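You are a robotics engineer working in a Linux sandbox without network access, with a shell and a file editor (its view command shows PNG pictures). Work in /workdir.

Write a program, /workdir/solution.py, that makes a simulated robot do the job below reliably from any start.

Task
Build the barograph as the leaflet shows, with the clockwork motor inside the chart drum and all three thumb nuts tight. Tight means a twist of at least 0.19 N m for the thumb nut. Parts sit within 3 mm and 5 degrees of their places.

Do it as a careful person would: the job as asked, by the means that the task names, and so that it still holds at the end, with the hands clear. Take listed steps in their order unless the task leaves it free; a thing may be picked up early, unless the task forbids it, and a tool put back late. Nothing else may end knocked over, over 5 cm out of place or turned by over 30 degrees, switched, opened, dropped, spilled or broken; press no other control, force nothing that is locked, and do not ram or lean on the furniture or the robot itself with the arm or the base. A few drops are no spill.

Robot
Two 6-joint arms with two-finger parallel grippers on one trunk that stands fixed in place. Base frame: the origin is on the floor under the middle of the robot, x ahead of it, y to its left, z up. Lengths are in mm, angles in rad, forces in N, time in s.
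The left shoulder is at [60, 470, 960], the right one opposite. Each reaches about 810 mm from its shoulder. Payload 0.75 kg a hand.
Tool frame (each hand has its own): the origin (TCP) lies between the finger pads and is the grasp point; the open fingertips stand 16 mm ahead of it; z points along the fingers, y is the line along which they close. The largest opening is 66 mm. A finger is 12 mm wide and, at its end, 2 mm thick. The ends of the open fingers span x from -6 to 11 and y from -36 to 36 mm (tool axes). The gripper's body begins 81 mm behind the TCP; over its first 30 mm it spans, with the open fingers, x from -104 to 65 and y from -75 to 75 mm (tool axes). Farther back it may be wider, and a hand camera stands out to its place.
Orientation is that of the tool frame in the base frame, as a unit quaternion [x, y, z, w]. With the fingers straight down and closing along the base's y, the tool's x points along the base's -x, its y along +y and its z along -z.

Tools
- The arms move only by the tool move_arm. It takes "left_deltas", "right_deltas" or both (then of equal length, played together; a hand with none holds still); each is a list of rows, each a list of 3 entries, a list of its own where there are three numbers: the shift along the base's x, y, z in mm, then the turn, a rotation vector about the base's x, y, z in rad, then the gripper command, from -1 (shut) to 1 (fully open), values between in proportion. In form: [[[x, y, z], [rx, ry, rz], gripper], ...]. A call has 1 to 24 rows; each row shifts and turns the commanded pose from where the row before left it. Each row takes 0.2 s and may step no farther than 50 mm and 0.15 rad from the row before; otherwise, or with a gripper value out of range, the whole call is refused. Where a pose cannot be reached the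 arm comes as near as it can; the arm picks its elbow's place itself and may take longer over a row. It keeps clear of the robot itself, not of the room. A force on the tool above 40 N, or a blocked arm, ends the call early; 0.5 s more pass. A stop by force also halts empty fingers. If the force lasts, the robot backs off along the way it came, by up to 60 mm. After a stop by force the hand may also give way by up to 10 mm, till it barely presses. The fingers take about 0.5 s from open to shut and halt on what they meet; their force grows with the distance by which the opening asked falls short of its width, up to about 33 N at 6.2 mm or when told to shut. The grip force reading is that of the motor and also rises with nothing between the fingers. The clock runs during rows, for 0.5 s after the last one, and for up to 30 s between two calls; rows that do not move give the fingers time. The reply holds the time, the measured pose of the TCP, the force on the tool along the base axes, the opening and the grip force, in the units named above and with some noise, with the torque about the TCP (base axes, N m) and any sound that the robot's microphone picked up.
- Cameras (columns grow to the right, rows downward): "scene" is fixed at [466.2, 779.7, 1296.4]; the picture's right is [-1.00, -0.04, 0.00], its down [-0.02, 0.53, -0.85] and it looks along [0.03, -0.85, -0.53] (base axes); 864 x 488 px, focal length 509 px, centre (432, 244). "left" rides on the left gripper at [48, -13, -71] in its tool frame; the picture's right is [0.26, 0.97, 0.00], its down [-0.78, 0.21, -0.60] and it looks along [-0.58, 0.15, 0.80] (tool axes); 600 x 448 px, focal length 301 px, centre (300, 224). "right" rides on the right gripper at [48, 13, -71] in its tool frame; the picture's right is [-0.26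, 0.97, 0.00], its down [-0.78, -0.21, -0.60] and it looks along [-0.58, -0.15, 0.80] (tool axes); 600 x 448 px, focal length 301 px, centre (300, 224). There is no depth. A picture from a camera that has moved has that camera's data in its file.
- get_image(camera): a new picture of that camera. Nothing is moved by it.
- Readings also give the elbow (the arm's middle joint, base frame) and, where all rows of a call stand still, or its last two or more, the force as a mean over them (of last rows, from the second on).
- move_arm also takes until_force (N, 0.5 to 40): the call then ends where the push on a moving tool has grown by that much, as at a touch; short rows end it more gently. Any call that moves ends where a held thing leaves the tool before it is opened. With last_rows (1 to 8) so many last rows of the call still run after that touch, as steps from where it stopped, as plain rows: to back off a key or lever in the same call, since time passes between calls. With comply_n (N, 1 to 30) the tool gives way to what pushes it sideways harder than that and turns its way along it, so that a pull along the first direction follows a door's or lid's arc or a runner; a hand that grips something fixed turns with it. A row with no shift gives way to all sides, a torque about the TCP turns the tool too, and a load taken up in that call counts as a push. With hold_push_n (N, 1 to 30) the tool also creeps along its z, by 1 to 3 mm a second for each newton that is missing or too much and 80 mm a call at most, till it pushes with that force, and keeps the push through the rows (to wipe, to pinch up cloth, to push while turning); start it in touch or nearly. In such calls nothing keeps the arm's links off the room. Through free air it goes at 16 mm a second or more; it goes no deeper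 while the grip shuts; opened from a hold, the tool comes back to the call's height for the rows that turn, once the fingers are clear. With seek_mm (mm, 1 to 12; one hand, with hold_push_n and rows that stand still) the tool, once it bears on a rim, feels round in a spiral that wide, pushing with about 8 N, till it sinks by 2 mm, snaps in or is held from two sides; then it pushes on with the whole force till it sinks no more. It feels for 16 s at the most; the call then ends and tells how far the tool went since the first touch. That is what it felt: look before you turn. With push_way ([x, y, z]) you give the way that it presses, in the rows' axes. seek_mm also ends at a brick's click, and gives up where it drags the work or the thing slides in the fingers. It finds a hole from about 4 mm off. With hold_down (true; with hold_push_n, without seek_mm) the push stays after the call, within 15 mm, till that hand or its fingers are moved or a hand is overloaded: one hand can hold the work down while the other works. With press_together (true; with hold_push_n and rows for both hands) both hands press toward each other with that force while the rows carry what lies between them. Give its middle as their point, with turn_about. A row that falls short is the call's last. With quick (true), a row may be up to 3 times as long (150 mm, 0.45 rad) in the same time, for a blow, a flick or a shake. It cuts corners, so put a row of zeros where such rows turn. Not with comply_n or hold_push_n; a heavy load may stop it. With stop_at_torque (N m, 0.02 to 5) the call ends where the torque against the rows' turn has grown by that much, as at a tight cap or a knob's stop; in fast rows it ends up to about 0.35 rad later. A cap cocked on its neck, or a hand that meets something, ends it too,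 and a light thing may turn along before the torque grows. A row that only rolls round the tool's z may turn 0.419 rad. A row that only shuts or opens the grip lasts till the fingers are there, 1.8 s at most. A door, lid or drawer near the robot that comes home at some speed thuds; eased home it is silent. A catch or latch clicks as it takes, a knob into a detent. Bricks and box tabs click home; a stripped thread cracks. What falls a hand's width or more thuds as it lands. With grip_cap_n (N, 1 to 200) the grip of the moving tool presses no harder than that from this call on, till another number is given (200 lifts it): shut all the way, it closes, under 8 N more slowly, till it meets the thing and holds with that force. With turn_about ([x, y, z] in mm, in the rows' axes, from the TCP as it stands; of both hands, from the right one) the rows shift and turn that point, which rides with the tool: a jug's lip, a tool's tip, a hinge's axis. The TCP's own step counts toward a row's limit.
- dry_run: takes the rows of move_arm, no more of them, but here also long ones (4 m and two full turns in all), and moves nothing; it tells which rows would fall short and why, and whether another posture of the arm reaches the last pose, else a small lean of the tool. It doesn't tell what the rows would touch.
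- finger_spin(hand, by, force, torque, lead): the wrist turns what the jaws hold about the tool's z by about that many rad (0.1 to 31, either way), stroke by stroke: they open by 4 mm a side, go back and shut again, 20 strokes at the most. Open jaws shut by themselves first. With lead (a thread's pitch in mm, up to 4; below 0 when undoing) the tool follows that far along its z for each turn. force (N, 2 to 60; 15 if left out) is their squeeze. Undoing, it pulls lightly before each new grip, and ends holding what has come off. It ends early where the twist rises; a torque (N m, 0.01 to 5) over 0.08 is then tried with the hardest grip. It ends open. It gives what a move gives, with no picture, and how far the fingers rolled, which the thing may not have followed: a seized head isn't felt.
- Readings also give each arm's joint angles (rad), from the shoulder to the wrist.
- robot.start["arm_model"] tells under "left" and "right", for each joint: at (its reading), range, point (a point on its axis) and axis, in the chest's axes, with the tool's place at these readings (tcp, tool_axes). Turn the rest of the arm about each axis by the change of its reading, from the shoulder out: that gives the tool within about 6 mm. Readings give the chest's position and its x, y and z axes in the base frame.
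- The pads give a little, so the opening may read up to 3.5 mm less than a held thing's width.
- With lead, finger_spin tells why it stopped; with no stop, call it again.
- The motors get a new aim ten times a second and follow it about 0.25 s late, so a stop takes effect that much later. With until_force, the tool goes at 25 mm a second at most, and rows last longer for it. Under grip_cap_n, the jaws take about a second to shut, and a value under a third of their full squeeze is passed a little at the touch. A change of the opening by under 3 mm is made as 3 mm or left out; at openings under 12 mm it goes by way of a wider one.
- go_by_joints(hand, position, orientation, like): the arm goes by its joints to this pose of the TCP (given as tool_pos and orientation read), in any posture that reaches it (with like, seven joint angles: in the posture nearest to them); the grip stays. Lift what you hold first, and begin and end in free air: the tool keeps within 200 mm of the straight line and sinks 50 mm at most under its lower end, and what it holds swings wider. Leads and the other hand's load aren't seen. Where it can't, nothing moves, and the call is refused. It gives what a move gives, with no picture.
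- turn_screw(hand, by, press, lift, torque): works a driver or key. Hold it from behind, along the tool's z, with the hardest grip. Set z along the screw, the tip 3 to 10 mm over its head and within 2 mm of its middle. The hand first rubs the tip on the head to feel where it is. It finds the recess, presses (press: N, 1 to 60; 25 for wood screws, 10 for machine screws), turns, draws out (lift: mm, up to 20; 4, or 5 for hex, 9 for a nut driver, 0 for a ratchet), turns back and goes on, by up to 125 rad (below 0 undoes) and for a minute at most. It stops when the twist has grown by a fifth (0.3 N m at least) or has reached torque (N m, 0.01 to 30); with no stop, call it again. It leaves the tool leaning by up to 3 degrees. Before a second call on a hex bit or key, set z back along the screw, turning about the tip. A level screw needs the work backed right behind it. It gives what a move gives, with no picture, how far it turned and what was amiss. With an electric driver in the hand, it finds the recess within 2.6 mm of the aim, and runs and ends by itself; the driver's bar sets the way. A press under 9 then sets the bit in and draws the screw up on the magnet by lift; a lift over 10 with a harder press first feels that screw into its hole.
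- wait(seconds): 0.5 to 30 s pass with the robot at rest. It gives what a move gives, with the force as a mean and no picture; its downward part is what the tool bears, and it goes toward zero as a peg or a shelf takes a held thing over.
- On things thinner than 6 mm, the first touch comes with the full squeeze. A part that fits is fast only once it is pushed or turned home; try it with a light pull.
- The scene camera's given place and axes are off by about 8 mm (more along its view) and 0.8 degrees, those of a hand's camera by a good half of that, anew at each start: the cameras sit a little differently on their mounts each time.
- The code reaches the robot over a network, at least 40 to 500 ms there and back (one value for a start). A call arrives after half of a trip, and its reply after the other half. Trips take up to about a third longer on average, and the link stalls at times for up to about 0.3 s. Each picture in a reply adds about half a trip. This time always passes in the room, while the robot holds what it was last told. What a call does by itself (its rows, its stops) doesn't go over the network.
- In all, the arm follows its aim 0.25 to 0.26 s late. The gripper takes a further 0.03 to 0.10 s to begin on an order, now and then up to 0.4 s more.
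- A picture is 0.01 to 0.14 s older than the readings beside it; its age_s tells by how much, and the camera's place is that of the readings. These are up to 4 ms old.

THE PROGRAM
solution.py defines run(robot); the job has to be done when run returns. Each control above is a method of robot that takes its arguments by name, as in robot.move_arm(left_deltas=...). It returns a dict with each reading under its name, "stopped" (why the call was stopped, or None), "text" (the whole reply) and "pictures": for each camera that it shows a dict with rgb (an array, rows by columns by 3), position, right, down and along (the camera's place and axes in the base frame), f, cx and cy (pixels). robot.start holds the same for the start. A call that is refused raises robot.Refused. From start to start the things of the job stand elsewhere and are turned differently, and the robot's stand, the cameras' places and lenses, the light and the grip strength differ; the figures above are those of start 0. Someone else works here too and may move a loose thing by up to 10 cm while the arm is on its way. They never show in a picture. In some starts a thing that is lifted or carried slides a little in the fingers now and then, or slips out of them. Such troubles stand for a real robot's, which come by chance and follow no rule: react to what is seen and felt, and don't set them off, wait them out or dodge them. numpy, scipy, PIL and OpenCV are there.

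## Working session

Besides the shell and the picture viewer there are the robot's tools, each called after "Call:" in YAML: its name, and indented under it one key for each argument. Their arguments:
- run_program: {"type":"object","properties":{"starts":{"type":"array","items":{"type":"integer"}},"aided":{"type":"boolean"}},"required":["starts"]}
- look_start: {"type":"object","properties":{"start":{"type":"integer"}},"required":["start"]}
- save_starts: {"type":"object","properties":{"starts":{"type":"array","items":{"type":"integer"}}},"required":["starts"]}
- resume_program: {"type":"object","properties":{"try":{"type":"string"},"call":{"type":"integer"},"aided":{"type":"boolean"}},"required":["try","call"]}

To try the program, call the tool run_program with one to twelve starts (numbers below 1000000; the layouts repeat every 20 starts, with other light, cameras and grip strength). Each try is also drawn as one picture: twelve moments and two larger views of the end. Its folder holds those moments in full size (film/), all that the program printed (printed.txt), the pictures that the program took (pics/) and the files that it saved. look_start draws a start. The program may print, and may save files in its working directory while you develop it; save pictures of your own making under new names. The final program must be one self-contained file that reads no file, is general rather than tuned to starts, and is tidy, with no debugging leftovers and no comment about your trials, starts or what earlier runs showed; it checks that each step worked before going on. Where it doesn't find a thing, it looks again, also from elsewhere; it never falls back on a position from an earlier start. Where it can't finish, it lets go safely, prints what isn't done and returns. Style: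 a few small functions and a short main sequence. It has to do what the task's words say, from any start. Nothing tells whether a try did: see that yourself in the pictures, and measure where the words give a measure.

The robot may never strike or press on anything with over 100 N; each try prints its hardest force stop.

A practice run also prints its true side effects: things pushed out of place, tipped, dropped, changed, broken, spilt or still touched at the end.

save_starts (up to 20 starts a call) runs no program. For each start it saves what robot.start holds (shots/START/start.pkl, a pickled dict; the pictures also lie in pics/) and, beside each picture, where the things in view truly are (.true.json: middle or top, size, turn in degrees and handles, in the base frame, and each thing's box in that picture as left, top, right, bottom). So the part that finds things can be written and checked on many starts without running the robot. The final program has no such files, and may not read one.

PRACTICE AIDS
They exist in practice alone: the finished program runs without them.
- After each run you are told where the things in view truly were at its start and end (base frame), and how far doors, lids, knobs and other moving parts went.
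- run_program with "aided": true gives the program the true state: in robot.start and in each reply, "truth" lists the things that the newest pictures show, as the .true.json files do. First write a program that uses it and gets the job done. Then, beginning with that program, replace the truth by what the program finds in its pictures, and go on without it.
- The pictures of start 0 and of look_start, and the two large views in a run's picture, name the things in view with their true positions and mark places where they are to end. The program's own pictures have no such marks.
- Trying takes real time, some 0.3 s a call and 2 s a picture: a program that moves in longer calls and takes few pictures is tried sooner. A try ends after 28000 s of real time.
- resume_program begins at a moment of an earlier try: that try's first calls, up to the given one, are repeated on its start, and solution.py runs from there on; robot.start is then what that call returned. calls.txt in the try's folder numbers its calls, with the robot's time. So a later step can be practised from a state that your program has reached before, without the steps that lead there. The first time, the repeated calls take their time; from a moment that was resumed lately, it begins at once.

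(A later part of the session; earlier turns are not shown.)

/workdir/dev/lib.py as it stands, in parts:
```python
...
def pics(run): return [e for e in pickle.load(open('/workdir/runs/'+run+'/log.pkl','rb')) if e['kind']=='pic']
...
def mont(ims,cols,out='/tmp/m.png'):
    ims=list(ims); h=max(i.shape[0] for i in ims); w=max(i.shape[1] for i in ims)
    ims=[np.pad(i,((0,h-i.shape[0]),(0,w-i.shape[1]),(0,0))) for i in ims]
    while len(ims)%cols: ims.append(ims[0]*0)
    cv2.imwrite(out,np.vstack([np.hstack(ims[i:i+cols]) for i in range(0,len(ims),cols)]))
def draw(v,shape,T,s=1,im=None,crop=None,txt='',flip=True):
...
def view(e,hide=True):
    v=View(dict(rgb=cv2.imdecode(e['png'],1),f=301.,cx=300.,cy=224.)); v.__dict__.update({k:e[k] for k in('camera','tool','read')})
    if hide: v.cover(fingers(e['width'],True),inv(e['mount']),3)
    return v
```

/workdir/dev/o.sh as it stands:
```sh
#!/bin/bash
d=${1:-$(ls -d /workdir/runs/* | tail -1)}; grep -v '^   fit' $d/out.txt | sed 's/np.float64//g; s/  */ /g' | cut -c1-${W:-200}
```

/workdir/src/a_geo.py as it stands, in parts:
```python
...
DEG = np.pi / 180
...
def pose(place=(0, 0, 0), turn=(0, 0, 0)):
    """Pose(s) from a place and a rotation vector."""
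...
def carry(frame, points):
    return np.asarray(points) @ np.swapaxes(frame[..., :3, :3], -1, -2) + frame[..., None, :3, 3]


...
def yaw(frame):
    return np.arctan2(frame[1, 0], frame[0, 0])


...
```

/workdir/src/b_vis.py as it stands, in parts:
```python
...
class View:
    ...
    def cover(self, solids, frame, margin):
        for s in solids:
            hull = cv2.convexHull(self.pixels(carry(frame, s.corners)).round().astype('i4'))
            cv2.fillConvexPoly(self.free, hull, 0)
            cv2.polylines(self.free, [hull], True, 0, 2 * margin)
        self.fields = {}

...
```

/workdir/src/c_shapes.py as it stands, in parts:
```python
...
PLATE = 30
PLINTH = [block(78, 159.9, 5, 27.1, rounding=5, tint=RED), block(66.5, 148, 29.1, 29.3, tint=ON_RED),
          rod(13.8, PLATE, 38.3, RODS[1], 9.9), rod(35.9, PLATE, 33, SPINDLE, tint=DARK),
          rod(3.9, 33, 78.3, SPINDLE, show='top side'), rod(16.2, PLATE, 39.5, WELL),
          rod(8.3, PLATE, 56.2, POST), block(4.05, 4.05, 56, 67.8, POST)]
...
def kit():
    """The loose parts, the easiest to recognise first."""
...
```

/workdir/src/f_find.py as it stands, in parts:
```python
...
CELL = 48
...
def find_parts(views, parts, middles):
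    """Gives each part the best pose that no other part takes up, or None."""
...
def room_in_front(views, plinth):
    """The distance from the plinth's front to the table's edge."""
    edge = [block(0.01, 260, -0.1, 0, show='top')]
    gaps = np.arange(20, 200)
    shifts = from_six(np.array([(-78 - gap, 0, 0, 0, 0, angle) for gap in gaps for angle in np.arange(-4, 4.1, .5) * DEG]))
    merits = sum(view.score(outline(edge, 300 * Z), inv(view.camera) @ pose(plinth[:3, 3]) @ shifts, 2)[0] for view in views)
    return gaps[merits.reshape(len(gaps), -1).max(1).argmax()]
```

```bash
cd /workdir; ls runs | tail -8; for d in runs/027_*; do echo "=== $d"; ls $d | grep -v '^fit' | tr '\n' ' '; cat $d/printed.txt | tail -5; done; W=200 dev/o.sh runs/027_start4 | tail; W=170 dev/o.sh runs/027_start12 | grep -v '^ m ' | grep -v '^ stroke'
```

```text
025_start0
026_start0
027_start1
027_start12
027_start2
027_start4
027_start5
027_start7
=== runs/027_start1
out.txt pics printed.txt solution.py === runs/027_start12
calls.txt cp_01.pkl cp_02.pkl cp_03.pkl cp_04.pkl cp_05.pkl cp_06.pkl cp_07.pkl cp_08.pkl cp_09.pkl cp_10.pkl cp_11.pkl cp_12.pkl cp_13.pkl cp_14.pkl cp_15.pkl cp_moved00.pkl cp_moved12.pkl cp_survey1053.pkl cp_survey85.pkl film film.png joints.pkl log.pkl out.txt pics printed.txt solution.py === runs/027_start2
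out.txt pics printed.txt solution.py === runs/027_start4
calls.txt film film.png out.txt pics printed.txt solution.py === runs/027_start5
out.txt pics printed.txt solution.py === runs/027_start7
out.txt pics printed.txt solution.py cal left 7 [555.46 -50.83 0. ] [0.6 2.3 0.6 2.3 0.6 3. 1.6 1.3 2.4 1.5]
cal right 7 [546.86 -58.33 -0.02] [0.5 2.4 0.5 2.5 0.4 3. 2.2 1.4 2.5 1.9 0.7 1.9 0.7 1.7 0.6 2.6 1.9 1.3 1.8 1.6]
cal left 7 [586.22 -59.66 -0.01] [0.3 3.9 0.5 3.1 0.5 3.5 2.5 1.7 2.5 2.1]
cal right 7 [592.89 -52.22 -0. ] [0.6 3.9 0.7 3.4 0.5 3.2 3.7 2. 2.7 2.9 0.4 2.4 0.4 1.6 0.4 2.1 1.7 0.6 1.1 2. ]
survey room 152 call 85
 drum (array([651.1, 320. , 748.5]), (0.0), array([ 1., -2.]))
 motor (array([651.4, 209.7, 749.4]), (0.0), array([ 1., -2.]))
 beam (array([ 519.6, -369. , 755.3]), (3.9), array([-1., -2.]))
 bottle (array([ 459.2, -443.2, 748. ]), (0.0), array([-2., -1.]))
 pillar (array([ 655.2, -293.7, 748.1]), (0.0), array([ 0., -2.]))
 pillar (array([ 659. , -354. , 748.3]), (0.0), array([-1., -2.]))
 nut (array([ 454. , -368.3, 748.8]), (0.0), array([-1., -1.]))
 nut (array([ 449.6, -308.1, 748.1]), (0.0), array([-1., -1.]))
 nut (array([471.3, 352.8, 748. ]), (0.0), array([ 1., -2.]))
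 capsule (array([471.6, 278.6, 748.8]), (0.0), array([ 2., -3.]))
 capsule (array([471.8, 208.9, 747.3]), (0.0), array([ 2., -3.]))
 capsule (array([546.4, 279.2, 748.4]), (0.0), array([ 1., -3.]))
 capsule (array([545.7, 349.2, 748.8]), (0.0), array([ 1., -3.]))
 capsule (array([546.6, 209.2, 748.4]), (0.0), array([ 2., -3.]))
 pen (array([ 591.7, -464.3, 755.8]), (4.1), array([ 3., -87.]))
CHECKPOINT survey85 call 85
plinth [470.73 -50.33 739.43] -0.49361808380357464 goal [467.89 -52.22 740. ] [([470.0, -49.0, 812.0], -90.0, 0)]
CHECKPOINT moved00 call 115
-- real 1120 cpu 277
== bottle (45, -128) right cost 3.9 lean 12 h -25 95 call 115
 picked right call 126 t 343 at [ 459.54 -443.61 815.78] F [ 0. 0. -6.4] M [ 0.03 -0.23 0.09] w 22.6 f 31.5 held [ 7.85 0. 31.54] from [ 458.29 -442.67 749.61]
 confirmed [0.61, 0.61, 0.59] [ 0.02 -0.31 -0.36 0.15 0.12 -0. ] ('[-1. -1. 53.] yaw 35.0 tilt 0;', ([470.0, -49.0, 812.0], -90.0))
CHECKPOINT 01 call 163
-- real 1308 cpu 322
== capsule (20, -25) left cost 9.0 lean 42 h -80 -75 call 163
 picked left call 175 t 482 at [575. 348.5 803.46] F [11.8 -0.3 -6.5] M [ 0.01 -0.08 0.09] w 49.9 f 31.2 held [ 9.79 0. 16.49] from [576.65 345.89 750.03]
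 confirmed [0.56, 0.56, 0.61] [-0.43 0.46 0.58 -0.24 -0.16 0. ] ('[-1. 0. 44.] yaw -87.0 tilt 0;', ([470.0, -49.0, 812.0], -90.0))
CHECKPOINT 02 call 201
-- real 1480 cpu 362
== capsule (20, -25) left cost 9.5 lean 42 h -75 -75 call 201
 picked left call 212 t 584 at [469.74 280.87 801.22] F [ 8. -1.9 -7. ] M [ 0.08 -0.06 0.17] w 49.1 f 31.1 held [12.06 0. 17.02] from [472.4 279.65 748.82]
 confirmed [0.56, 0.56, 0.54] [-0.25 0.41 0.53 -0.17 -0.21 0. ] ('[-1. 0. 56.] yaw -90.0 tilt 0; [-1. 0. 44.] yaw -87.0 tilt 0;', ([470.0, -49.0, 812.0], -90.0))
CHECKPOINT 03 call 238
-- real 1642 cpu 402
== capsule (20, -25) left cost 9.0 lean 42 h -75 -75 call 238
 picked left call 249 t 687 at [543.53 283.5 802.58] F [ 8.9 -2. -5.7] M [ 0.06 -0.13 0.17] w 49.1 f 31.1 held [10.58 0. 16.34] from [547.07 279.83 749.27]
 confirmed [0.56, 0.56, 0.58] [-0.46 0.28 0.6 -0.26 -0.22 -0. ] ('[-1. 0. 56.] yaw -90.0 tilt 0; [-1. 0. 68.] yaw -90.0 tilt 0; [-1. 0. 44.] yaw -87.0 tilt 0;', ([470.0, 
CHECKPOINT 04 call 275
-- real 1808 cpu 438
== capsule (20, -25) left cost 8.9 lean 42 h 20 -75 call 275
 picked left call 286 t 785 at [541.71 208.76 803.41] F [ 6.8 -6.6 -5. ] M [-0.15 -0.06 -0.18] w 49.9 f 30.7 held [10.3 0. 17.08] from [546.69 210.07 748.29]
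 confirmed [0.57, 0.57, 0.55] [-0.32 0.36 0.63 -0.19 -0.19 0. ] ('[-1. 0. 56.] yaw -90.0 tilt 0; [-1. 0. 80.] yaw 179.0 tilt 0; [-1. 0. 68.] yaw -90.0 tilt 0; [-1. 0. 44.
CHECKPOINT 05 call 316
-- real 2019 cpu 481
== capsule (20, -25) left cost 18.8 lean 40 h 20 -70 call 316
 picked left call 327 t 897 at [469.52 209.56 802.91] F [ 5.8 -6.1 -4.6] M [-0.13 0.02 -0.17] w 49.9 f 30.6 held [10.53 0. 17.25] from [471.66 209.96 747.81]
 confirmed [0.54, 0.54, 0.58] [-0.16 0.44 0.52 -0.21 -0.12 -0. ] ('[-1. 0. 92.] yaw -179.0 tilt 0; [-1. 0. 56.] yaw -90.0 tilt 0; [-1. 0. 80.] yaw 179.0 tilt 0; [-1. 0. 6
CHECKPOINT 06 call 355
-- real 2204 cpu 519
== nut (20, -25) right cost 1.1 lean 7 h 15 40 call 355
 picked right call 367 t 1004 at [ 454.25 -369.54 802.56] F [-2.2 -0.7 -6.6] M [ 0.04 -0.26 0.01] w 24.6 f 31.1 held [ 5.08 0. 20.02] from [ 453.89 -368.75 748.88]
 confirmed [0.55, 0.55, 0.62] [ 0.04 -0.03 -0.24 -0.03 0.07 -0. ] ('[ 0. 0. 111.] yaw -62.0 tilt 0;', ([470.0, -49.0, 812.0], -90.0))
!! TROUBLE the nut is not seen in its place pic 134 fit 385 ['left call 571 t 983 at [ 330.32 400.27 1000.1 ] F [ 7.3 -2.6 1.3] M [-0.01 -0.24 0. ] w 65.9 f 0.1', 'right 
trouble: the nut is not seen in its place
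 confirmed [0.59, 0.59, 0.6] [-0.02 0.07 -0.36 -0.05 -0.03 0. ] ('[ 0.2 0.3 105. ] yaw -87.0 tilt 0;', ([453.0, -63.0, 812.0], -97.0))
CHECKPOINT 07 call 615
-- real 3458 cpu 589
== pillar (20, 33) right cost 3.6 lean 20 h 10 45 call 615
 picked right call 626 t 1542 at [ 656.28 -355.41 862.26] F [-2.6 -0.7 -7.4] M [ 0.12 -0.23 -0.04] w 17.2 f 31.1 held [27.65 0. 77.95] from [ 658.43 -354.65 747.97]
 confirmed [0.57, 0.57, 0.59] [ 0.33 0.16 -0.77 0.22 -0.29 0. ] ('[-0.8 -0.4 76. ] yaw -53.0 tilt 0;', ([453.0, -63.0, 812.0], -97.0))
CHECKPOINT 08 call 651
-- real 3621 cpu 622
== pillar (20, -83) right cost 3.4 lean 15 h 15 40 call 651
 picked right call 662 t 1639 at [ 652.84 -295.2 861.41] F [-2.9 -1.7 -8.9] M [ 0.07 -0.29 -0.02] w 16.4 f 31.2 held [21.99 0. 79.94] from [ 654.52 -294.81 747.33]
 confirmed [0.52, 0.52, 0.59] [ 0.33 0.49 0.19 0.07 -0.02 0. ] ('[ 0.3 -0.1 76. ] yaw -73.0 tilt 0;', ([453.0, -63.0, 812.0], -97.0))
CHECKPOINT 09 call 689
-- real 3824 cpu 658
== beam (20, -25) right cost 2.7 lean 2 h 94 83 call 689
 picked right call 700 t 1741 at [ 518.19 -364.73 802.19] F [-1.8 -0.6 -6.8] M [ 0.02 -0.29 0.01] w 21.1 f 31.3 held [ 4.35 0. 13.15] from [ 519.33 -368.93 755.58]
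 confirmed [0.46, 0.46, 0.62] [ 0.39 0.14 -0.4 0.11 0.28 -0.11] ('[ 0.2 0.3 126. ] yaw -97.0 tilt 0;', ([453.0, -63.0, 812.0], -97.0))
CHECKPOINT 10 call 724
-- real 3980 cpu 692
== nut (20, 33) right cost 3.2 lean 15 h 60 45 call 724
 picked right call 735 t 1834 at [ 449.68 -310.53 802.83] F [-2.1 -1.4 -6.2] M [ 0.08 -0.26 -0.06] w 25.0 f 30.5 held [ 5.94 0. 18.86] from [ 449.19 -310.26 748.69]
 confirmed [0.56, 0.56, 0.67] [-0.19 0.09 -0.32 -0.07 0.02 0. ] ('[ -0.8 -0.4 143. ] yaw -99.0 tilt 0; [ 0.2 -57.7 105. ] yaw -87.0 tilt 0;', ([453.0, -63.0, 812.0], -97.
 confirmed [0.54, 0.54, 0.62] [-0.09 0.08 0.04 -0.06 0.04 0. ] ('[ 0. 0.7 137. ] yaw -114.0 tilt 0; [ 0.2 -57.7 105. ] yaw -87.0 tilt 0;', ([452.0, -64.0, 812.0], -97.0))
CHECKPOINT 11 call 918
-- real 5007 cpu 731
== nut (20, -83) left cost 16.7 lean 50 h -100 -55 call 918
 picked left call 931 t 2249 at [472.1 357.39 801.59] F [ 8.2 0.5 -6.1] M [ 0.1 -0.13 0.13] w 24.2 f 30.7 held [10.43 0. 15.97] from [471.99 352.91 749.47]
!! TROUBLE the nut is not seen in the hand pic 235 fit 730 ['left call 1003 t 2462 at [ 463.79 -152.39 909.59] F [ 12.3 -19.4 -2.8] M [ 0.21 0.13 -0.01] w 24.2 f 30.5', '
trouble: the nut is not seen in the hand
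survey room 152 call 1053
 drum (array([651. , 319.9, 749.1]), (0.0), array([ 1., -2.]))
 motor (array([651.6, 209.9, 748.8]), (0.0), array([ 2., -2.]))
 nut (array([414.1, -53. , 770.2]), (0.0), array([ 1., -2.]))
 pen (array([ 591.2, -464.2, 756.4]), (4.1), array([ 3., -86.]))
CHECKPOINT survey1053 call 1053
== nut (20, -83) right cost 3.9 lean 20 h 10 40 call 1053
 picked right call 1064 t 2615 at [414.45 -52.97 823.24] F [-0.3 -2.3 -6.1] M [ 0.22 -0.14 0.11] w 24.6 f 31.3 held [ 7.05 0. 18.62] from [414.22 -52.01 770.08]
 confirmed [0.53, 0.53, 0.65] [ 0.01 -0.06 0.25 -0.02 0.02 0. ] ('[ 0.2 58.3 105. ] yaw -87.0 tilt 0; [ 0.2 0.8 143. ] yaw -10.0 tilt 0;', ([452.0, -64.0, 812.0], -97.0))
 confirmed [0.53, 0.53, 0.59] [-0.01 -0.1 0.31 0.01 0.03 0. ] ('[ 0.2 58.3 105. ] yaw -86.0 tilt 0; [ 0.3 -0.1 137. ] yaw -28.0 tilt 0;', ([452.0, -64.0, 812.0], -97.0))
CHECKPOINT 12 call 1240
plinth [589.6 -52.64 739.66] -9.211682407344234 goal [592.89 -52.22 740. ] [([588.0, -51.0, 812.0], -99.0, 0)]
CHECKPOINT moved12 call 1270
-- real 6862 cpu 976
== motor (3, 103) left cost 6.3 lean 38 h -5 -35 call 1270
 picked left call 1282 t 3094 at [645.47 211.26 831.53] F [-0.3 0.1 -7.7] M [-0.1 -0.14 -0.12] w 21.4 f 30.8 held [28.26 0. 43.45] from [651.48 210.45 749.63]
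 confirmed [0.54, 0.54, 0.66] [-0.55 0.28 0.67 -0.29 -0.52 -0. ] ('[-0.2 0.7 57. ] yaw -102.0 tilt 0;', ([588.0, -51.0, 812.0], -99.0))
CHECKPOINT 13 call 1310
-- real 7077 cpu 1020
== drum (3, 103) left cost 6.5 lean 38 h -35 -40 call 1310
 picked left call 1321 t 3197 at [645.58 324.55 881.85] F [ 0.7 -0.9 -6.7] M [-0.06 -0.21 0.12] w 21.1 f 30.8 held [57.17 0. 81.13] from [649.29 320.54 750.29]
 confirmed [0.43, 0.43, 0.43] [-0.93 0.3 0.07 -0.3 -0.59 -0. ] ('[-1.2 0.6 81. ] yaw -94.0 tilt 0;', ([588.0, -51.0, 812.0], -99.0))
CHECKPOINT 14 call 1348
-- real 7245 cpu 1056
== pen (-45, -105) right cost 7.7 lean 18 h 94 81 call 1348
 picked right call 1360 t 3301 at [ 590.17 -465.92 817.66] F [-4. -0.5 -6.1] M [ 0.01 -0.27 -0.08] w 16.4 f 31.2 held [ 7.89 0. 23.59] from [ 591.08 -465.69 757.89]
 confirmed [0.57, 0.57, 0.45] [ 0.08 -0.06 -0.22 0.01 0.11 -0.16] ('[ 2.6 85.1 70. ] yaw -99.0 tilt 0;', ([588.0, -51.0, 812.0], -99.0))
CHECKPOINT 15 call 1388
BUILT
real 7463 s cpu 1092 s calls 1389 pics 310
```

View /workdir/runs/027_start12/film.png

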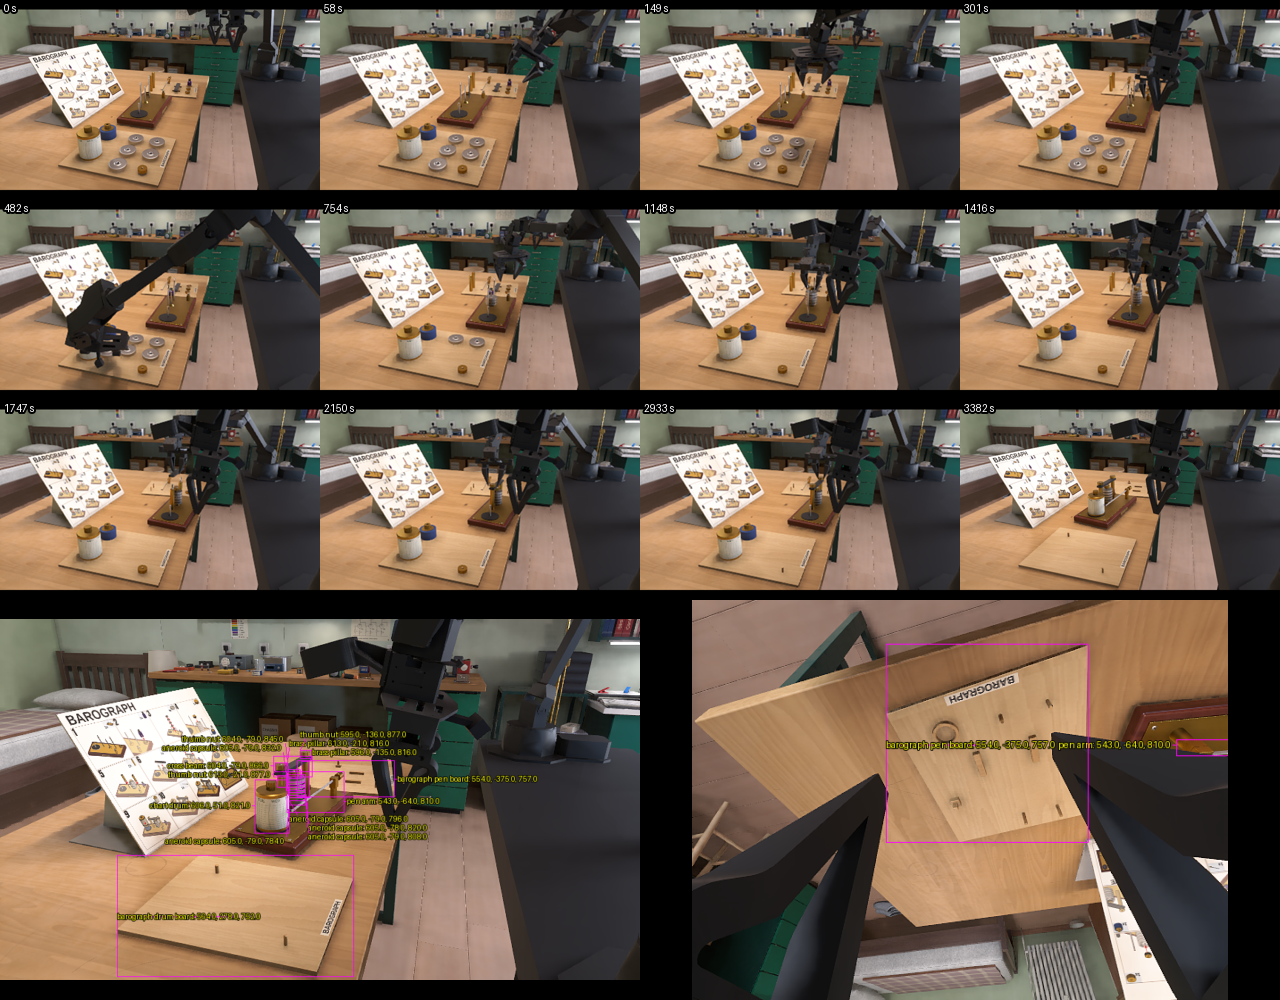

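```bash
cd /workdir; for s in 1 2 4 5 7; do echo "== $s"; ls -la --time-style=full-iso runs/027_start$s/out.txt; ls runs/027_start$s/pics | wc -l; W=170 dev/o.sh runs/027_start$s | tail -4; cat runs/027_start$s/printed.txt | tail -3; done; free -m; nproc; dmesg 2>/dev/null | grep -i -E 'oom|killed' | tail; tail -3 runs/027_start4/calls.txt
```

```text
== 1
-rw-r--r-- 1 agent agent 2523 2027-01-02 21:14:05.447312800 +0000 runs/027_start1/out.txt
58
cal left 7 [597.89 -1.42 -0.01] [0.6 1.6 0.6 0.9 0.6 1.3 2. 1. 1.8 1.2]
cal right 7 [599.99 0.6 -0. ] [0.6 2. 0.7 1.1 0.8 1.7 1.5 1.5 2.2 1.5 0.7 1.2 0.8 1. 0.8 1.4 0.9 2.9 3.5 1.3]
== 2
-rw-r--r-- 1 agent agent 2511 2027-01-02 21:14:10.423313010 +0000 runs/027_start2/out.txt
58
cal left 7 [539.09 -48.8 0.01] [0.4 1.9 0.4 1.8 0.5 1.4 2.1 0.7 1.6 1.8]
cal right 7 [538.38 -49.82 0.01] [0.4 2. 0.5 2. 0.6 1.7 1.6 0.7 1.7 2.1 0.4 1.5 0.5 1.6 0.5 1.4 0.9 3. 2.9 1.5]
== 4
-rw-r--r-- 1 agent agent 2523 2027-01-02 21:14:04.195312748 +0000 runs/027_start4/out.txt
58
cal left 7 [555.46 -50.83 0. ] [0.6 2.3 0.6 2.3 0.6 3. 1.6 1.3 2.4 1.5]
cal right 7 [546.86 -58.33 -0.02] [0.5 2.4 0.5 2.5 0.4 3. 2.2 1.4 2.5 1.9 0.7 1.9 0.7 1.7 0.6 2.6 1.9 1.3 1.8 1.6]
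== 5
-rw-r--r-- 1 agent agent 2517 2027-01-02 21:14:12.199313085 +0000 runs/027_start5/out.txt
58
cal left 7 [539.05 -50.07 -0. ] [0.5 1.3 0.3 0.9 0.4 0.8 1.7 1.2 1.7 1.4]
cal right 7 [542.21 -46.9 0. ] [0.6 1.3 0.4 1. 0.4 0.9 2.1 1. 1.7 1.4 0.6 1.2 0.6 1.6 0.6 1.5 1.4 1.7 1.1 2. ]
== 7
-rw-r--r-- 1 agent agent 2523 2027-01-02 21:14:24.767313615 +0000 runs/027_start7/out.txt
58
cal left 7 [ 531.46 -108.03 -0.01] [0.5 1.2 0.4 0.9 0.6 0.8 1.9 1.4 2.3 1.8]
cal right 7 [ 535.65 -104.72 -0. ] [0.5 1.2 0.4 0.9 0.6 0.8 1.7 1.5 2.4 2. 0.7 1.7 0.5 1.3 0.6 1.3 1.3 2.6 2.8 1. ]
               total        used        free      shared  buff/cache   available
Mem:            3984         273        3790          13          88        3710
Swap:              0           0           0
2
83 155.2 s move_arm
84 155.9 s move_arm
85 156.0 s get_image
```

```bash
cd /workdir; W=190 dev/o.sh runs/027_start12 | sed -n '/^== nut (20, -25)/,/^== pillar (20, -83)/p'
```

```text
== nut (20, -25) right cost 1.1 lean 7 h 15 40 call 355
 picked right call 367 t 1004 at [ 454.25 -369.54 802.56] F [-2.2 -0.7 -6.6] M [ 0.04 -0.26 0.01] w 24.6 f 31.1 held [ 5.08 0. 20.02] from [ 453.89 -368.75 748.88]
 m 105 [-3.84 9.67 35.44] tilt [1.15 0.17] held [ 5.21 -0.05 20.06] q [0.62, 0.62, 0.61, 0.61]
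 m 106 [-0.07 7.52 29.57] tilt [1.33 0.05] held [ 5.37 -0. 19.91] q [0.65, 0.65, 0.6, 0.6]
 m 107 [-0.79 2.76 13.74] tilt [ 0.25 -0.09] held [ 5.34 -0.04 19.94] q [0.59, 0.59, 0.6, 0.6]
 m 108 [-0.89 1.84 8.44] tilt [0.1 0.01] held [ 5.25 -0.03 20.04] q [0.65, 0.65, 0.61, 0.61]
 m 109 [-0.19 0.63 4.7 ] tilt [0.17 0.21] held [ 5.17 -0.04 20.15] q [0.63, 0.63, 0.59, 0.59]
 m 110 [0.22 0.45 2.25] tilt [-0.04 0.09] held [ 5.12 -0.07 20.22] q [0.66, 0.66, 0.6, 0.6]
 m 111 [ 1.12 0.87 -2.2 ] tilt [0.74 0.81] held [ 5.17 -0.07 20.35] q [0.66, 0.66, 0.6, 0.6]
 m 112 [ 0.38 -0.7 12.34] tilt [1.5 1.36] held [ 5.35 -0.06 20.24] q [0.65, 0.66, 0.59, 0.59]
 m 113 [-1. 4.1 17.72] tilt [0.19 0.54] held [ 5.54 -0.1 20.05] q [0.68, 0.68, 0.6, 0.6]
 m 114 [-1.93 3.24 10.86] tilt [0.15 0.57] held [ 5.63 -0.1 19.94] q [0.66, 0.66, 0.6, 0.6]
 m 115 [-1.16 -0.63 5.56] tilt [0.29 0.78] held [ 5.62 -0.11 19.97] q [0.68, 0.68, 0.6, 0.6]
 m 116 [-0.64 -1.24 0.11] tilt [0.35 0.68] held [ 5.58 -0.11 20.01] q [0.67, 0.67, 0.61, 0.61]
 m 117 [-0.09 -0.63 -6.1 ] tilt [0.27 0.42] held [ 5.74 -0.05 19.82] q [0.66, 0.65, 0.6, 0.6]
 confirmed [0.55, 0.55, 0.62] [ 0.04 -0.03 -0.24 -0.03 0.07 -0. ] ('[ 0. 0. 111.] yaw -62.0 tilt 0;', ([470.0, -49.0, 812.0], -90.0))
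 stroke [0.08 0.04] err [0.56 0.88 4.38] bias [0.03 0.81 5.3 ] nut z 104.3 lean 2 [(104.0, -62.0)]
 stroke [0.03 0.07] err [-0.51 0.55 2.12] bias [0.03 0.81 4.27] nut z 104.3 lean 2 [(104.0, -62.0)]
 stroke [0.07 0.05] err [ 0.68 -0.27 1.74] bias [0.03 0.81 3.75] nut z 104.3 lean 2 [(104.0, -62.0)]
 stroke [0.04 0.05] err [-0.12 0.93 -0.94] bias [0.03 0.81 3.68] nut z 103.5 lean 2 [(103.0, 28.0)]
 stroke [0.03 0.07] err [-0.67 0.46 1.49] bias [0.03 0.81 3.35] nut z 103.5 lean 2 [(103.0, 28.0)]
 stroke [0.04 0.07] err [-0.78 0.43 1.39] bias [0.03 0.81 2.74] nut z 103.5 lean 2 [(103.0, 28.0)]
 stroke [0.05 0. ] err [-1.31 0.3 0.39] bias [0.03 0.81 2.57] nut z 103.3 lean 2 [(102.0, 117.0)]
 stroke [0.05 0.09] err [-2.14 0.11 0.8 ] bias [0.31 0.81 2.57] nut z 103.3 lean 2 [(102.0, 117.0)]
 stroke [0.11 0.06] err [-0.83 0.66 0.89] bias [0.31 0.81 2.26] nut z 103.3 lean 2 [(102.0, 117.0)]
 stroke [0.02 0.1 ] err [-0.35 -0.09 0.58] bias [0.31 0.81 1.81] nut z 102.2 lean 2 [(102.0, -155.0)]
 stroke [0.06 0.07] err [-1.97 0.03 -0.41] bias [0.31 0.81 1.43] nut z 102.2 lean 2 [(102.0, -155.0)]
 stroke [0.05 0.04] err [-1.67 0.44 0.1 ] bias [0.31 0.81 1.43] nut z 102.2 lean 2 [(102.0, -155.0)]
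 stroke [0. 0.03] err [-0.62 0.95 0.44] bias [0.31 0.81 1.43] nut z 101.3 lean 2 [(101.0, -66.0)]
 stroke [0.03 0.07] err [-2. -1.03 -0.27] bias [0.31 0.99 1.43] nut z 101.3 lean 2 [(101.0, -66.0)]
 stroke [0.05 0.06] err [-2.81 0.11 0.56] bias [0.51 1.22 1.39] nut z 101.3 lean 2 [(101.0, -66.0)]
 stroke [0.02 0.02] err [-3.15 -0.44 0.65] bias [0.51 1.22 1.21] nut z 100.9 lean 2 [(100.0, 20.0)]
 stroke [0.05 0.07] err [-3.02 -1.12 0.05] bias [0.92 1.69 1.21] nut z 100.9 lean 2 [(100.0, 20.0)]
 stroke [0.03 0.09] err [-1.03 -1.43 0.39] bias [0.93 1.95 1.21] nut z 100.9 lean 2 [(100.0, 20.0)]
 stroke [0.08 0.1 ] err [-1.69 -2.04 0.07] bias [-0.37 1.33 0.93] nut z 99.7 lean 2 [(99.0, 104.0)]
 stroke [0.05 0.1 ] err [-2.1 -1.15 0.28] bias [0.44 2.21 0.93] nut z 99.7 lean 2 [(99.0, 104.0)]
 stroke [0.08 0.09] err [-1.44 -0.85 0.32] bias [1.19 2.42 0.61] nut z 99.7 lean 2 [(99.0, 104.0)]
 stroke [0.07 0.09] err [-0.49 -0.42 0.76] bias [1.19 1.65 0.61] nut z 99.2 lean 2 [(99.0, -167.0)]
 stroke [0.07 0.09] err [-2.94 -0.61 1.09] bias [1.19 2.4 0.24] nut z 99.2 lean 2 [(99.0, -167.0)]
 stroke [0.23 0.36] err [-2.85 -1. 0.28] bias [1.19 2.63 0.24] nut z 99.2 lean 2 [(99.0, -167.0)]
 stroke [ 0.03 0.12 0.36 0.39 0.44 0.44 0.44 0.4 0.15 0.22 0.25 0.25 -0.06] err [ 3.04 -0.66 -2.15] bias [-0.17 0.8 0.42] nut z 98.2 lean 2 [(98.0, -74.0)]
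!! TROUBLE the nut is not seen in its place pic 134 fit 385 ['left call 571 t 983 at [ 330.32 400.27 1000.1 ] F [ 7.3 -2.6 1.3] M [-0.01 -0.24 0. ] w 65.9 f 0.1', 'right call 571 t 1438 at [
trouble: the nut is not seen in its place
 stroke [0.32 0.13] err [0.12 0.53 0.06] bias [-0.33 0.23 1.21] nut z 98.2 lean 0 [(98.0, -86.0)]
 stroke [0.28 0.23 0.17 0.12 0.2 0.33 0.35 0.31 0.22 0.17 0.12 0.14 0.26] err [-0.97 0.46 1.74] bias [-0.33 0.23 1.21] nut z 98.0 lean 0 [(98.0, -86.0)]
 confirmed [0.59, 0.59, 0.6] [-0.02 0.07 -0.36 -0.05 -0.03 0. ] ('[ 0.2 0.3 105. ] yaw -87.0 tilt 0;', ([453.0, -63.0, 812.0], -97.0))
CHECKPOINT 07 call 615
-- real 3458 cpu 589
== pillar (20, 33) right cost 3.6 lean 20 h 10 45 call 615
 picked right call 626 t 1542 at [ 656.28 -355.41 862.26] F [-2.6 -0.7 -7.4] M [ 0.12 -0.23 -0.04] w 17.2 f 31.1 held [27.65 0. 77.95] from [ 658.43 -354.65 747.97]
 m 143 [-2.1 9.58 33.88] tilt [-0.37 -0.7 ] held [26.28 0.25 77.19] q [0.66, 0.64, 0.78, 0.78]
 m 144 [-1.94 7.18 26.63] tilt [-0.44 -0.78] held [26.31 0.25 77.03] q [0.67, 0.64, 0.78, 0.78]
 m 145 [-2.32 5.12 17.13] tilt [-0.45 -0.88] held [26.28 0.24 77.02] q [0.67, 0.67, 0.79, 0.78]
 m 146 [-0.76 1.84 9.15] tilt [-0.52 -0.92] held [26.2 0.24 77.08] q [0.68, 0.63, 0.78, 0.78]
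 m 147 [-0.53 1.35 5.68] tilt [-0.52 -0.96] held [26.24 0.24 77.07] q [0.66, 0.66, 0.8, 0.8]
 m 148 [ 0.02 -0.52 2.09] tilt [-0.49 -0.92] held [26.21 0.24 77.09] q [0.68, 0.62, 0.79, 0.79]
 m 149 [ 0.15 -0.42 -7.18] tilt [-0.52 -0.95] held [26.3 0.25 77.03] q [0.66, 0.61, 0.79, 0.79]
 m 150 [ 0.65 0.43 -114.93] tilt [0.75 0.48] held [26.77 0.28 77.93] q [0.48, 0.44, 0.54, 0.54]
 confirmed [0.57, 0.57, 0.59] [ 0.33 0.16 -0.77 0.22 -0.29 0. ] ('[-0.8 -0.4 76. ] yaw -53.0 tilt 0;', ([453.0, -63.0, 812.0], -97.0))
CHECKPOINT 08 call 651
-- real 3621 cpu 622
== pillar (20, -83) right cost 3.4 lean 15 h 15 40 call 651
```

```bash
cd /workdir; W=150 dev/o.sh runs/027_start12 | sed -n '/^== nut (20, -83) left/,/^survey/p'; W=150 dev/o.sh runs/027_start12 | grep -A3 '^ stroke.*0\.[23]' | tail -22
```

```text
== nut (20, -83) left cost 16.7 lean 50 h -100 -55 call 918
 picked left call 931 t 2249 at [472.1 357.39 801.59] F [ 8.2 0.5 -6.1] M [ 0.1 -0.13 0.13] w 24.2 f 30.7 held [10.43 0. 15.97] from [471.99 352.91 74
 m 200 [11.17 1.15 31.38] tilt [-0.16 0.71] held [11.05 -0.12 15.19] q [0.51, 0.51, 0.4, 0.4]
 m 201 [ 6.56 0.79 28.96] tilt [0.04 0.79] held [11.29 -0.22 14.79] q [0.53, 0.53, 0.44, 0.45]
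 m 202 [ 6.39 -0.75 21.37] tilt [-0.24 0.9 ] held [11.41 -0.2 14.57] q [0.52, 0.2, 0.5, 0.5]
 m 203 [-1.88 3.83 6.82] tilt [0.32 1.03] held [11.54 -0.23 14.53] q [0.51, 0.5, 0.55, 0.55]
 m 204 [0.1 1.05 4.67] tilt [0.35 1.11] held [11.64 -0.15 14.33] q [0.49, 0.49, 0.43, 0.56]
 m 205 [ 1.26 -1.3 3.77] tilt [0.22 1.02] held [11.71 -0.13 14.18] q [0.47, 0.46, 0.41, 0.56]
 m 206 [-0.63 -0.25 0.88] tilt [-0.23 0.62] held [11.61 0.02 14.23] q [0.47, 0.48, 0.15, 0.57]
 m 207 [-0.82 -0.4 0.72] tilt [-0.17 0.27] held [11.57 -0.23 14.19] q [0.51, 0.52, 0.58, 0.58]
 m 208 [-1.94 -0.13 14.33] tilt [0.43 0.06] held [11.66 -0.07 14. ] q [0.52, 0.51, 0.18, 0.5]
 m 209 [ 4.17 3.01 13.16] tilt [ 1.04 -0.29] held [11.72 -0.24 14.06] q [0.5, 0.51, 0.17, 0.47]
 m 210 [1.56 1.07 8.56] tilt [ 0.83 -0.27] held [11.72 -0.32 14.03] q [0.52, 0.52, 0.51, 0.51]
 m 211 [ 0.09 -0.4 7.71] tilt [ 0.99 -0.08] held [11.66 -0.31 14.15] q [0.52, 0.52, 0.4, 0.52]
 m 212 [-0.38 -0.06 3.08] tilt [ 1.03 -0.14] held [11.7 -0.37 14.09] q [0.49, 0.49, 0.4, 0.54]
 m 213 [-0.25 -0.4 2.87] tilt [ 0.82 -0.05] held [11.65 -0.41 14.13] q [0.47, 0.47, 0.39, 0.55]
 m 214 [0.61 2.65 1.04] tilt [ 0.94 -0.07] held [11.63 -0.43 14.2 ] q [0.5, 0.49, 0.55, 0.55]
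 m 215 [-1.77 0.38 2.66] tilt [ 0.49 -0.29] held [11.62 -0.22 14.12] q [0.48, 0.47, 0.47, 0.56]
 m 216 [-0.75 -0.98 5.51] tilt [ 0.53 -1.55] held [ 5.99 -0.26 9.65] q [0.19, 0.43, 0.45, 0.53]
 m 217 [-1.68 1.42 19.33] tilt [ 0.64 -2.29] held [5.6 0.14 9.24] q [0.41, 0.41, 0.52, 0.52]
 m 218 [ 5.64 -0.76 10.63] tilt [ 0.38 -1.76] held [ 7.72 0.19 10.68] q [0.31, 0.42, 0.13, 0.49]
 m 219 [ 4.25 -0.07 12.28] tilt [ 0.49 -1.78] held [ 9.39 0.21 11.92] q [0.33, 0.43, 0.15, 0.48]
 m 220 [2.41 2.09 4.16] tilt [0.22 0.61] held [ 9.99 2.47 11.86] q [0.31, 0.34, 0.16, 0.54]
 m 221 [ 3.2 -1.96 2.25] tilt [2.86 1.34] held [ 9.33 4.04 13.71] q [0.31, 0.37, 0.24, 0.48]
 m 222 [-0.51 -2.08 0.96] tilt [ 0.2 -0. ] held [10.83 3.97 14.24] q [0.37, 0.47, 0.19, 0.52]
 m 223 [-0.64 -1.73 0.73] tilt [0.04 0.19] held [11.04 3.93 14.08] q [0.49, 0.5, 0.17, 0.52]
 m 224 [0.6 0.72 2.48] tilt [ 0.62 -0.06] held [11.08 3.88 13.96] q [0.51, 0.5, 0.54, 0.54]
 m 225 [ 2.56 1.86 -0.37] tilt [-1.66 -0.82] held [10.82 4.18 13.35] q [0.52, 0.52, 0.15, 0.52]
 m 226 [ 1.32 2.99 11.38] tilt [-0.09 -0.57] held [11.09 4. 13.32] q [0.41, 0.41, 0.1, 0.5]
 m 227 [ 4.37 -0.61 15.94] tilt [ 0.05 -0.39] held [11.18 3.95 13.28] q [0.5, 0.48, 0.13, 0.47]
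 m 228 [ 2.33 0.14 10.45] tilt [ 0. -0.25] held [11.21 3.92 13.14] q [0.48, 0.46, 0.12, 0.49]
 m 229 [-0.68 -0.58 3.59] tilt [-0.03 -0.11] held [11.35 3.87 13.04] q [0.53, 0.53, 0.16, 0.49]
 m 230 [-0.01 0.16 2.07] tilt [ 0.8 -0.59] held [11.48 3.85 12.9 ] q [0.42, 0.42, 0.53, 0.53]
 m 231 [-1.47 2.68 1.67] tilt [-2.98 -2.36] held [13.13 4.38 9.05] q [0.3, 0.46, 0.15, 0.53]
 m 232 [-2.37 5.39 14.79] tilt [-3.62 -2.44] held [13.2 4.5 8.53] q [0.38, 0.37, 0.11, 0.51]
 m 233 [ 3.29 1.31 15.97] tilt [ 0.11 -0.47] held [13.21 4.47 8.48] q [0.28, 0.17, 0.12, 0.47]
!! TROUBLE the nut is not seen in the hand pic 235 fit 730 ['left call 1003 t 2462 at [ 463.79 -152.39 909.59] F [ 12.3 -19.4 -2.8] M [ 0.21 0.13 -0.0
trouble: the nut is not seen in the hand
survey room 152 call 1053
 stroke [0.04 0.09] err [-1.19 0.86 0.61] bias [-0.39 -0.63 -0.23] nut z 135.2 lean 0 [(134.0, 167.0)]
 stroke [0.06 0.06] err [-0.49 0.84 0.6 ] bias [-0.39 -0.63 -0.23] nut z 135.2 lean 0 [(134.0, 167.0)]
 stroke [0.03 0.1 ] err [-0. 0.9 0.9] bias [-0.39 -0.63 -0.4 ] nut z 135.2 lean 0 [(134.0, 167.0)]
 stroke [0.02 0.06] err [-0.87 1.07 -0.02] bias [-0.39 -0.63 -0.4 ] nut z 134.4 lean 0 [(134.0, -105.0)]
 stroke [0.09 0.03] err [0.21 0.77 0.8 ] bias [-0.39 -0.63 -0.6 ] nut z 134.4 lean 0 [(134.0, -105.0)]
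 stroke [-0.02 0.06] err [-0.41 0.57 1.01] bias [-0.39 -0.63 -0.71] nut z 134.4 lean 0 [(134.0, -105.0)]
 stroke [0.03 0.03] err [0.38 0.21 0.77] bias [-0.41 -0.77 -0.98] nut z 133.7 lean 0 [(133.0, -18.0)]
 stroke [0.03 0.09] err [-0.4 1.1 1.35] bias [-0.41 -0.77 -1.38] nut z 133.7 lean 0 [(133.0, -18.0)]
 stroke [0.09 0.1 ] err [0.3 0.98 0.35] bias [-0.42 -0.77 -1.38] nut z 133.7 lean 0 [(133.0, -18.0)]
 stroke [0.04 0.07] err [0.44 0.65 0.92] bias [-0.42 -0.77 -1.38] nut z 132.7 lean 0 [(132.0, 70.0)]
 stroke [0.07 0.05] err [0.62 0.75 1.34] bias [-0.42 -0.77 -1.69] nut z 132.7 lean 0 [(132.0, 70.0)]
 stroke [0.06 0.06] err [-0.77 0.22 0.87] bias [-0.42 -0.77 -1.69] nut z 132.7 lean 0 [(132.0, 70.0)]
 stroke [0.07 0.04] err [ 0.31 -0.12 0.91] bias [-0.69 -1.12 -1.7 ] nut z 132.2 lean 0 [(131.0, 160.0)]
 stroke [0.06 0.06] err [0.44 0.87 1.6 ] bias [-0.98 -1.12 -1.99] nut z 132.2 lean 0 [(131.0, 160.0)]
 stroke [0. 0.06] err [0.23 1.09 0.72] bias [-1.12 -1.12 -1.99] nut z 132.2 lean 0 [(131.0, 160.0)]
 stroke [0.07 0.06] err [-0.38 0.1 1.91] bias [-1.12 -1.12 -2.53] nut z 131.3 lean 0 [(131.0, -110.0)]
 stroke [0.08 0.06] err [ 0.77 -0.09 1.29] bias [-1.12 -1.12 -2.72] nut z 131.3 lean 0 [(131.0, -110.0)]
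 stroke [0.16 0.29] err [-0.68 0.62 0.2 ] bias [-1.12 -1.12 -2.72] nut z 131.3 lean 0 [(131.0, -110.0)]
 stroke [0.07 0.24 0.35 0.35 0.41 0.48] err [-1.84 -1.28 -0.33] bias [-1.12 -0.86 -1.77] nut z 130.6 lean 0 [(130.0, -18.0)]
 confirmed [0.53, 0.53, 0.59] [-0.01 -0.1 0.31 0.01 0.03 0. ] ('[ 0.2 58.3 105. ] yaw -86.0 tilt 0; [ 0.3 -0.1 137. ] yaw -28.0 tilt 0;', ([452.0, -64
CHECKPOINT 12 call 1240
plinth [589.6 -52.64 739.66] -9.211682407344234 goal [592.89 -52.22 740. ] [([588.0, -51.0, 812.0], -99.0, 0)]
```

```bash
cd /workdir; cat > dev/t.py <<'E'
from lib import *
L=pics('027_start12'); K={p.name:p for p in kit()}
ims=[]
for i in (203,208,212,222,233,234):
    e=L[i]; v=view(e)
    pp=e.get('part_pose',L[i-1].get('part_pose'))
    ims.append(draw(v,K['nut'].shape,inv(v.camera)@pp,txt=str(i)))
mont(ims,3)
E
python3 dev/t.py
```

```text
(no output)
```

View /tmp/m.png

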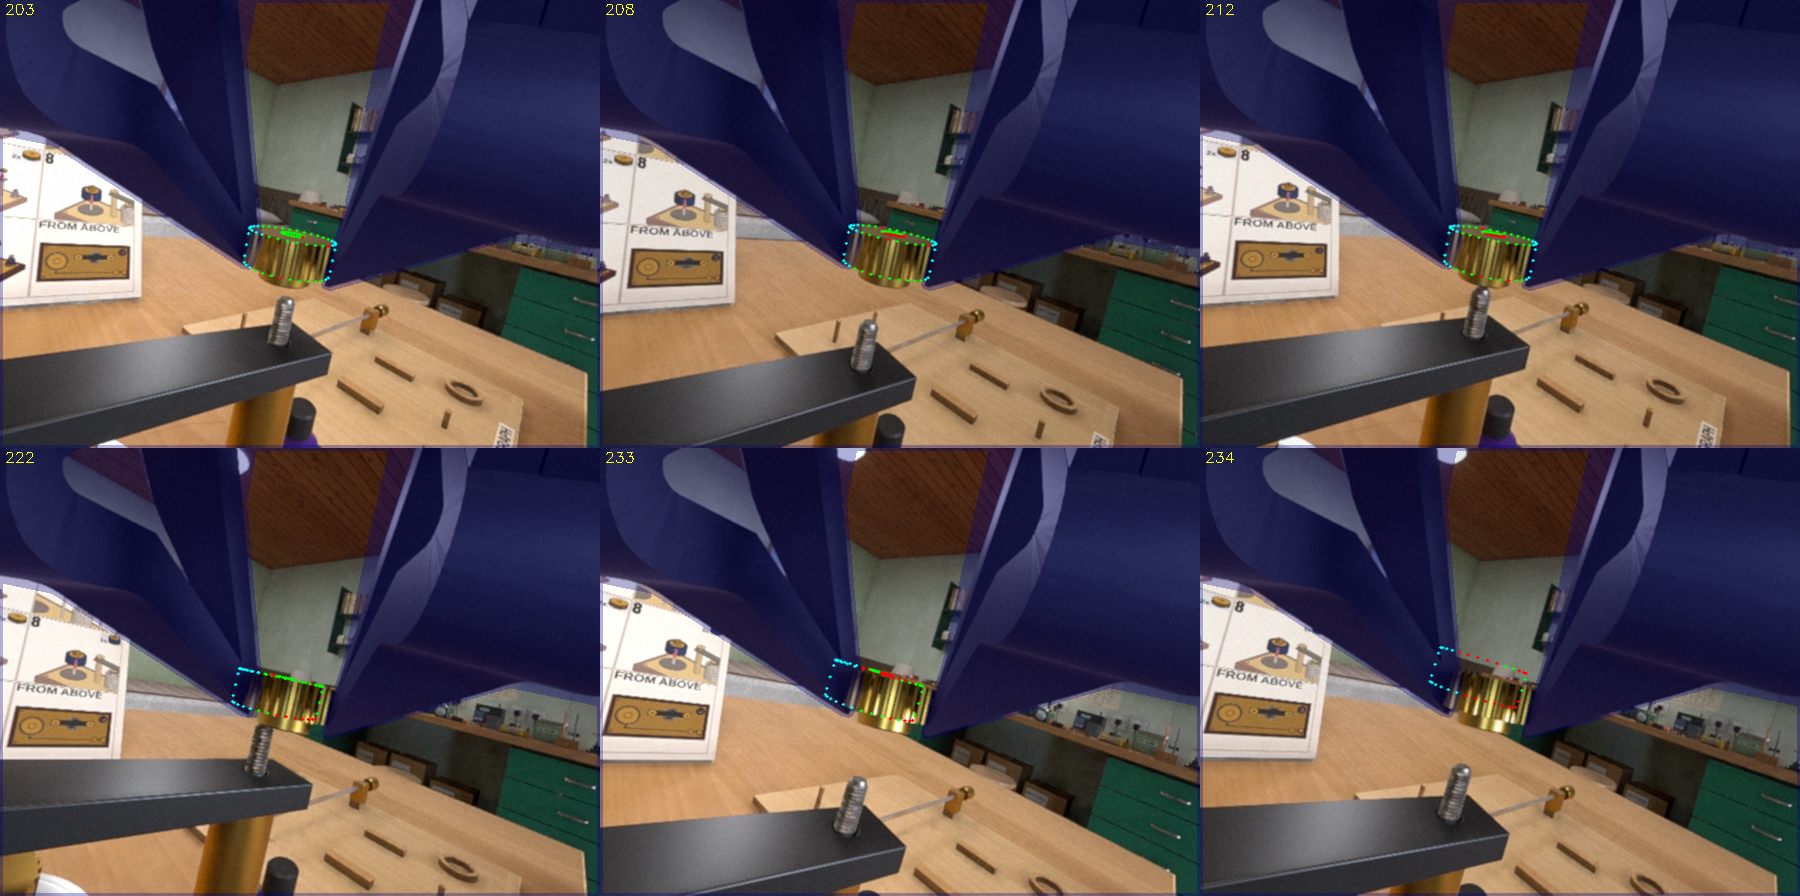

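```bash
cd /workdir; cp -r src /tmp/src_027; cat > dev/t12.py <<'E'
from lib import *
import resource
run=sys.argv[1]; L=pics(run); cp=pickle.load(open('runs/%s/cp_survey85.pkl'%run,'rb')); P=cp['home']
V=[view(e) for e in L[14:26]]
for v in V: v.cover(PLINTH[2:],inv(v.camera)@P,2)
cells = P[:3, 3] + [(x, y, 0) for x in np.arange(-4, 5) * CELL for y in np.arange(-12, 13) * CELL]
on_plate = (abs(carry(inv(P), cells)[:, :2]) < (70, 150)).all(1)
K=kit(); t=time.process_time()
find_parts(V, K, [cell + z * Z for cell, up in zip(cells, on_plate) for z in ((PLATE,) if up else (4, 14))])
print('cpu',time.process_time()-t,'MB',resource.getrusage(0).ru_maxrss/1e3)
for p in K: print(p.name,None if p.pose is None else (p.pose[:3,3],round(yaw(p.pose)/DEG,1)))
t=time.process_time(); print(room_in_front(V,P),time.process_time()-t,'MB',resource.getrusage(0).ru_maxrss/1e3)
E
OMP_NUM_THREADS=1 python3 dev/t12.py 023_start0
```

```text
cpu 126.09254698500001 MB 1917.66
drum (array([657.45, 324.22, 748.79]), np.float64(0.0))
motor (array([658.51, 214.66, 748.86]), np.float64(0.0))
beam (array([ 525.42, -380.68,  755.63]), np.float64(-3.7))
bottle (array([ 456.42, -446.74,  747.09]), np.float64(0.0))
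pillar (array([ 665.96, -384.67,  748.96]), np.float64(0.0))
pillar (array([ 670.63, -324.37,  747.35]), np.float64(0.0))
nut (array([ 460.97, -371.18,  747.72]), np.float64(0.0))
nut (array([ 464.65, -311.2 ,  747.74]), np.float64(0.0))
nut (array([477.3 , 356.13, 749.15]), np.float64(0.0))
capsule (array([478.09, 282.76, 748.37]), np.float64(0.0))
capsule (array([552.  , 283.34, 749.65]), np.float64(0.0))
capsule (array([551.8 , 353.63, 748.85]), np.float64(0.0))
capsule (array([479.99, 213.34, 745.98]), np.float64(0.0))
capsule (array([552.99, 213.68, 748.53]), np.float64(0.0))
pen (array([ 583.49, -483.98,  756.86]), np.float64(-4.4))
153 1.0708871540000047 MB 1984.716
```

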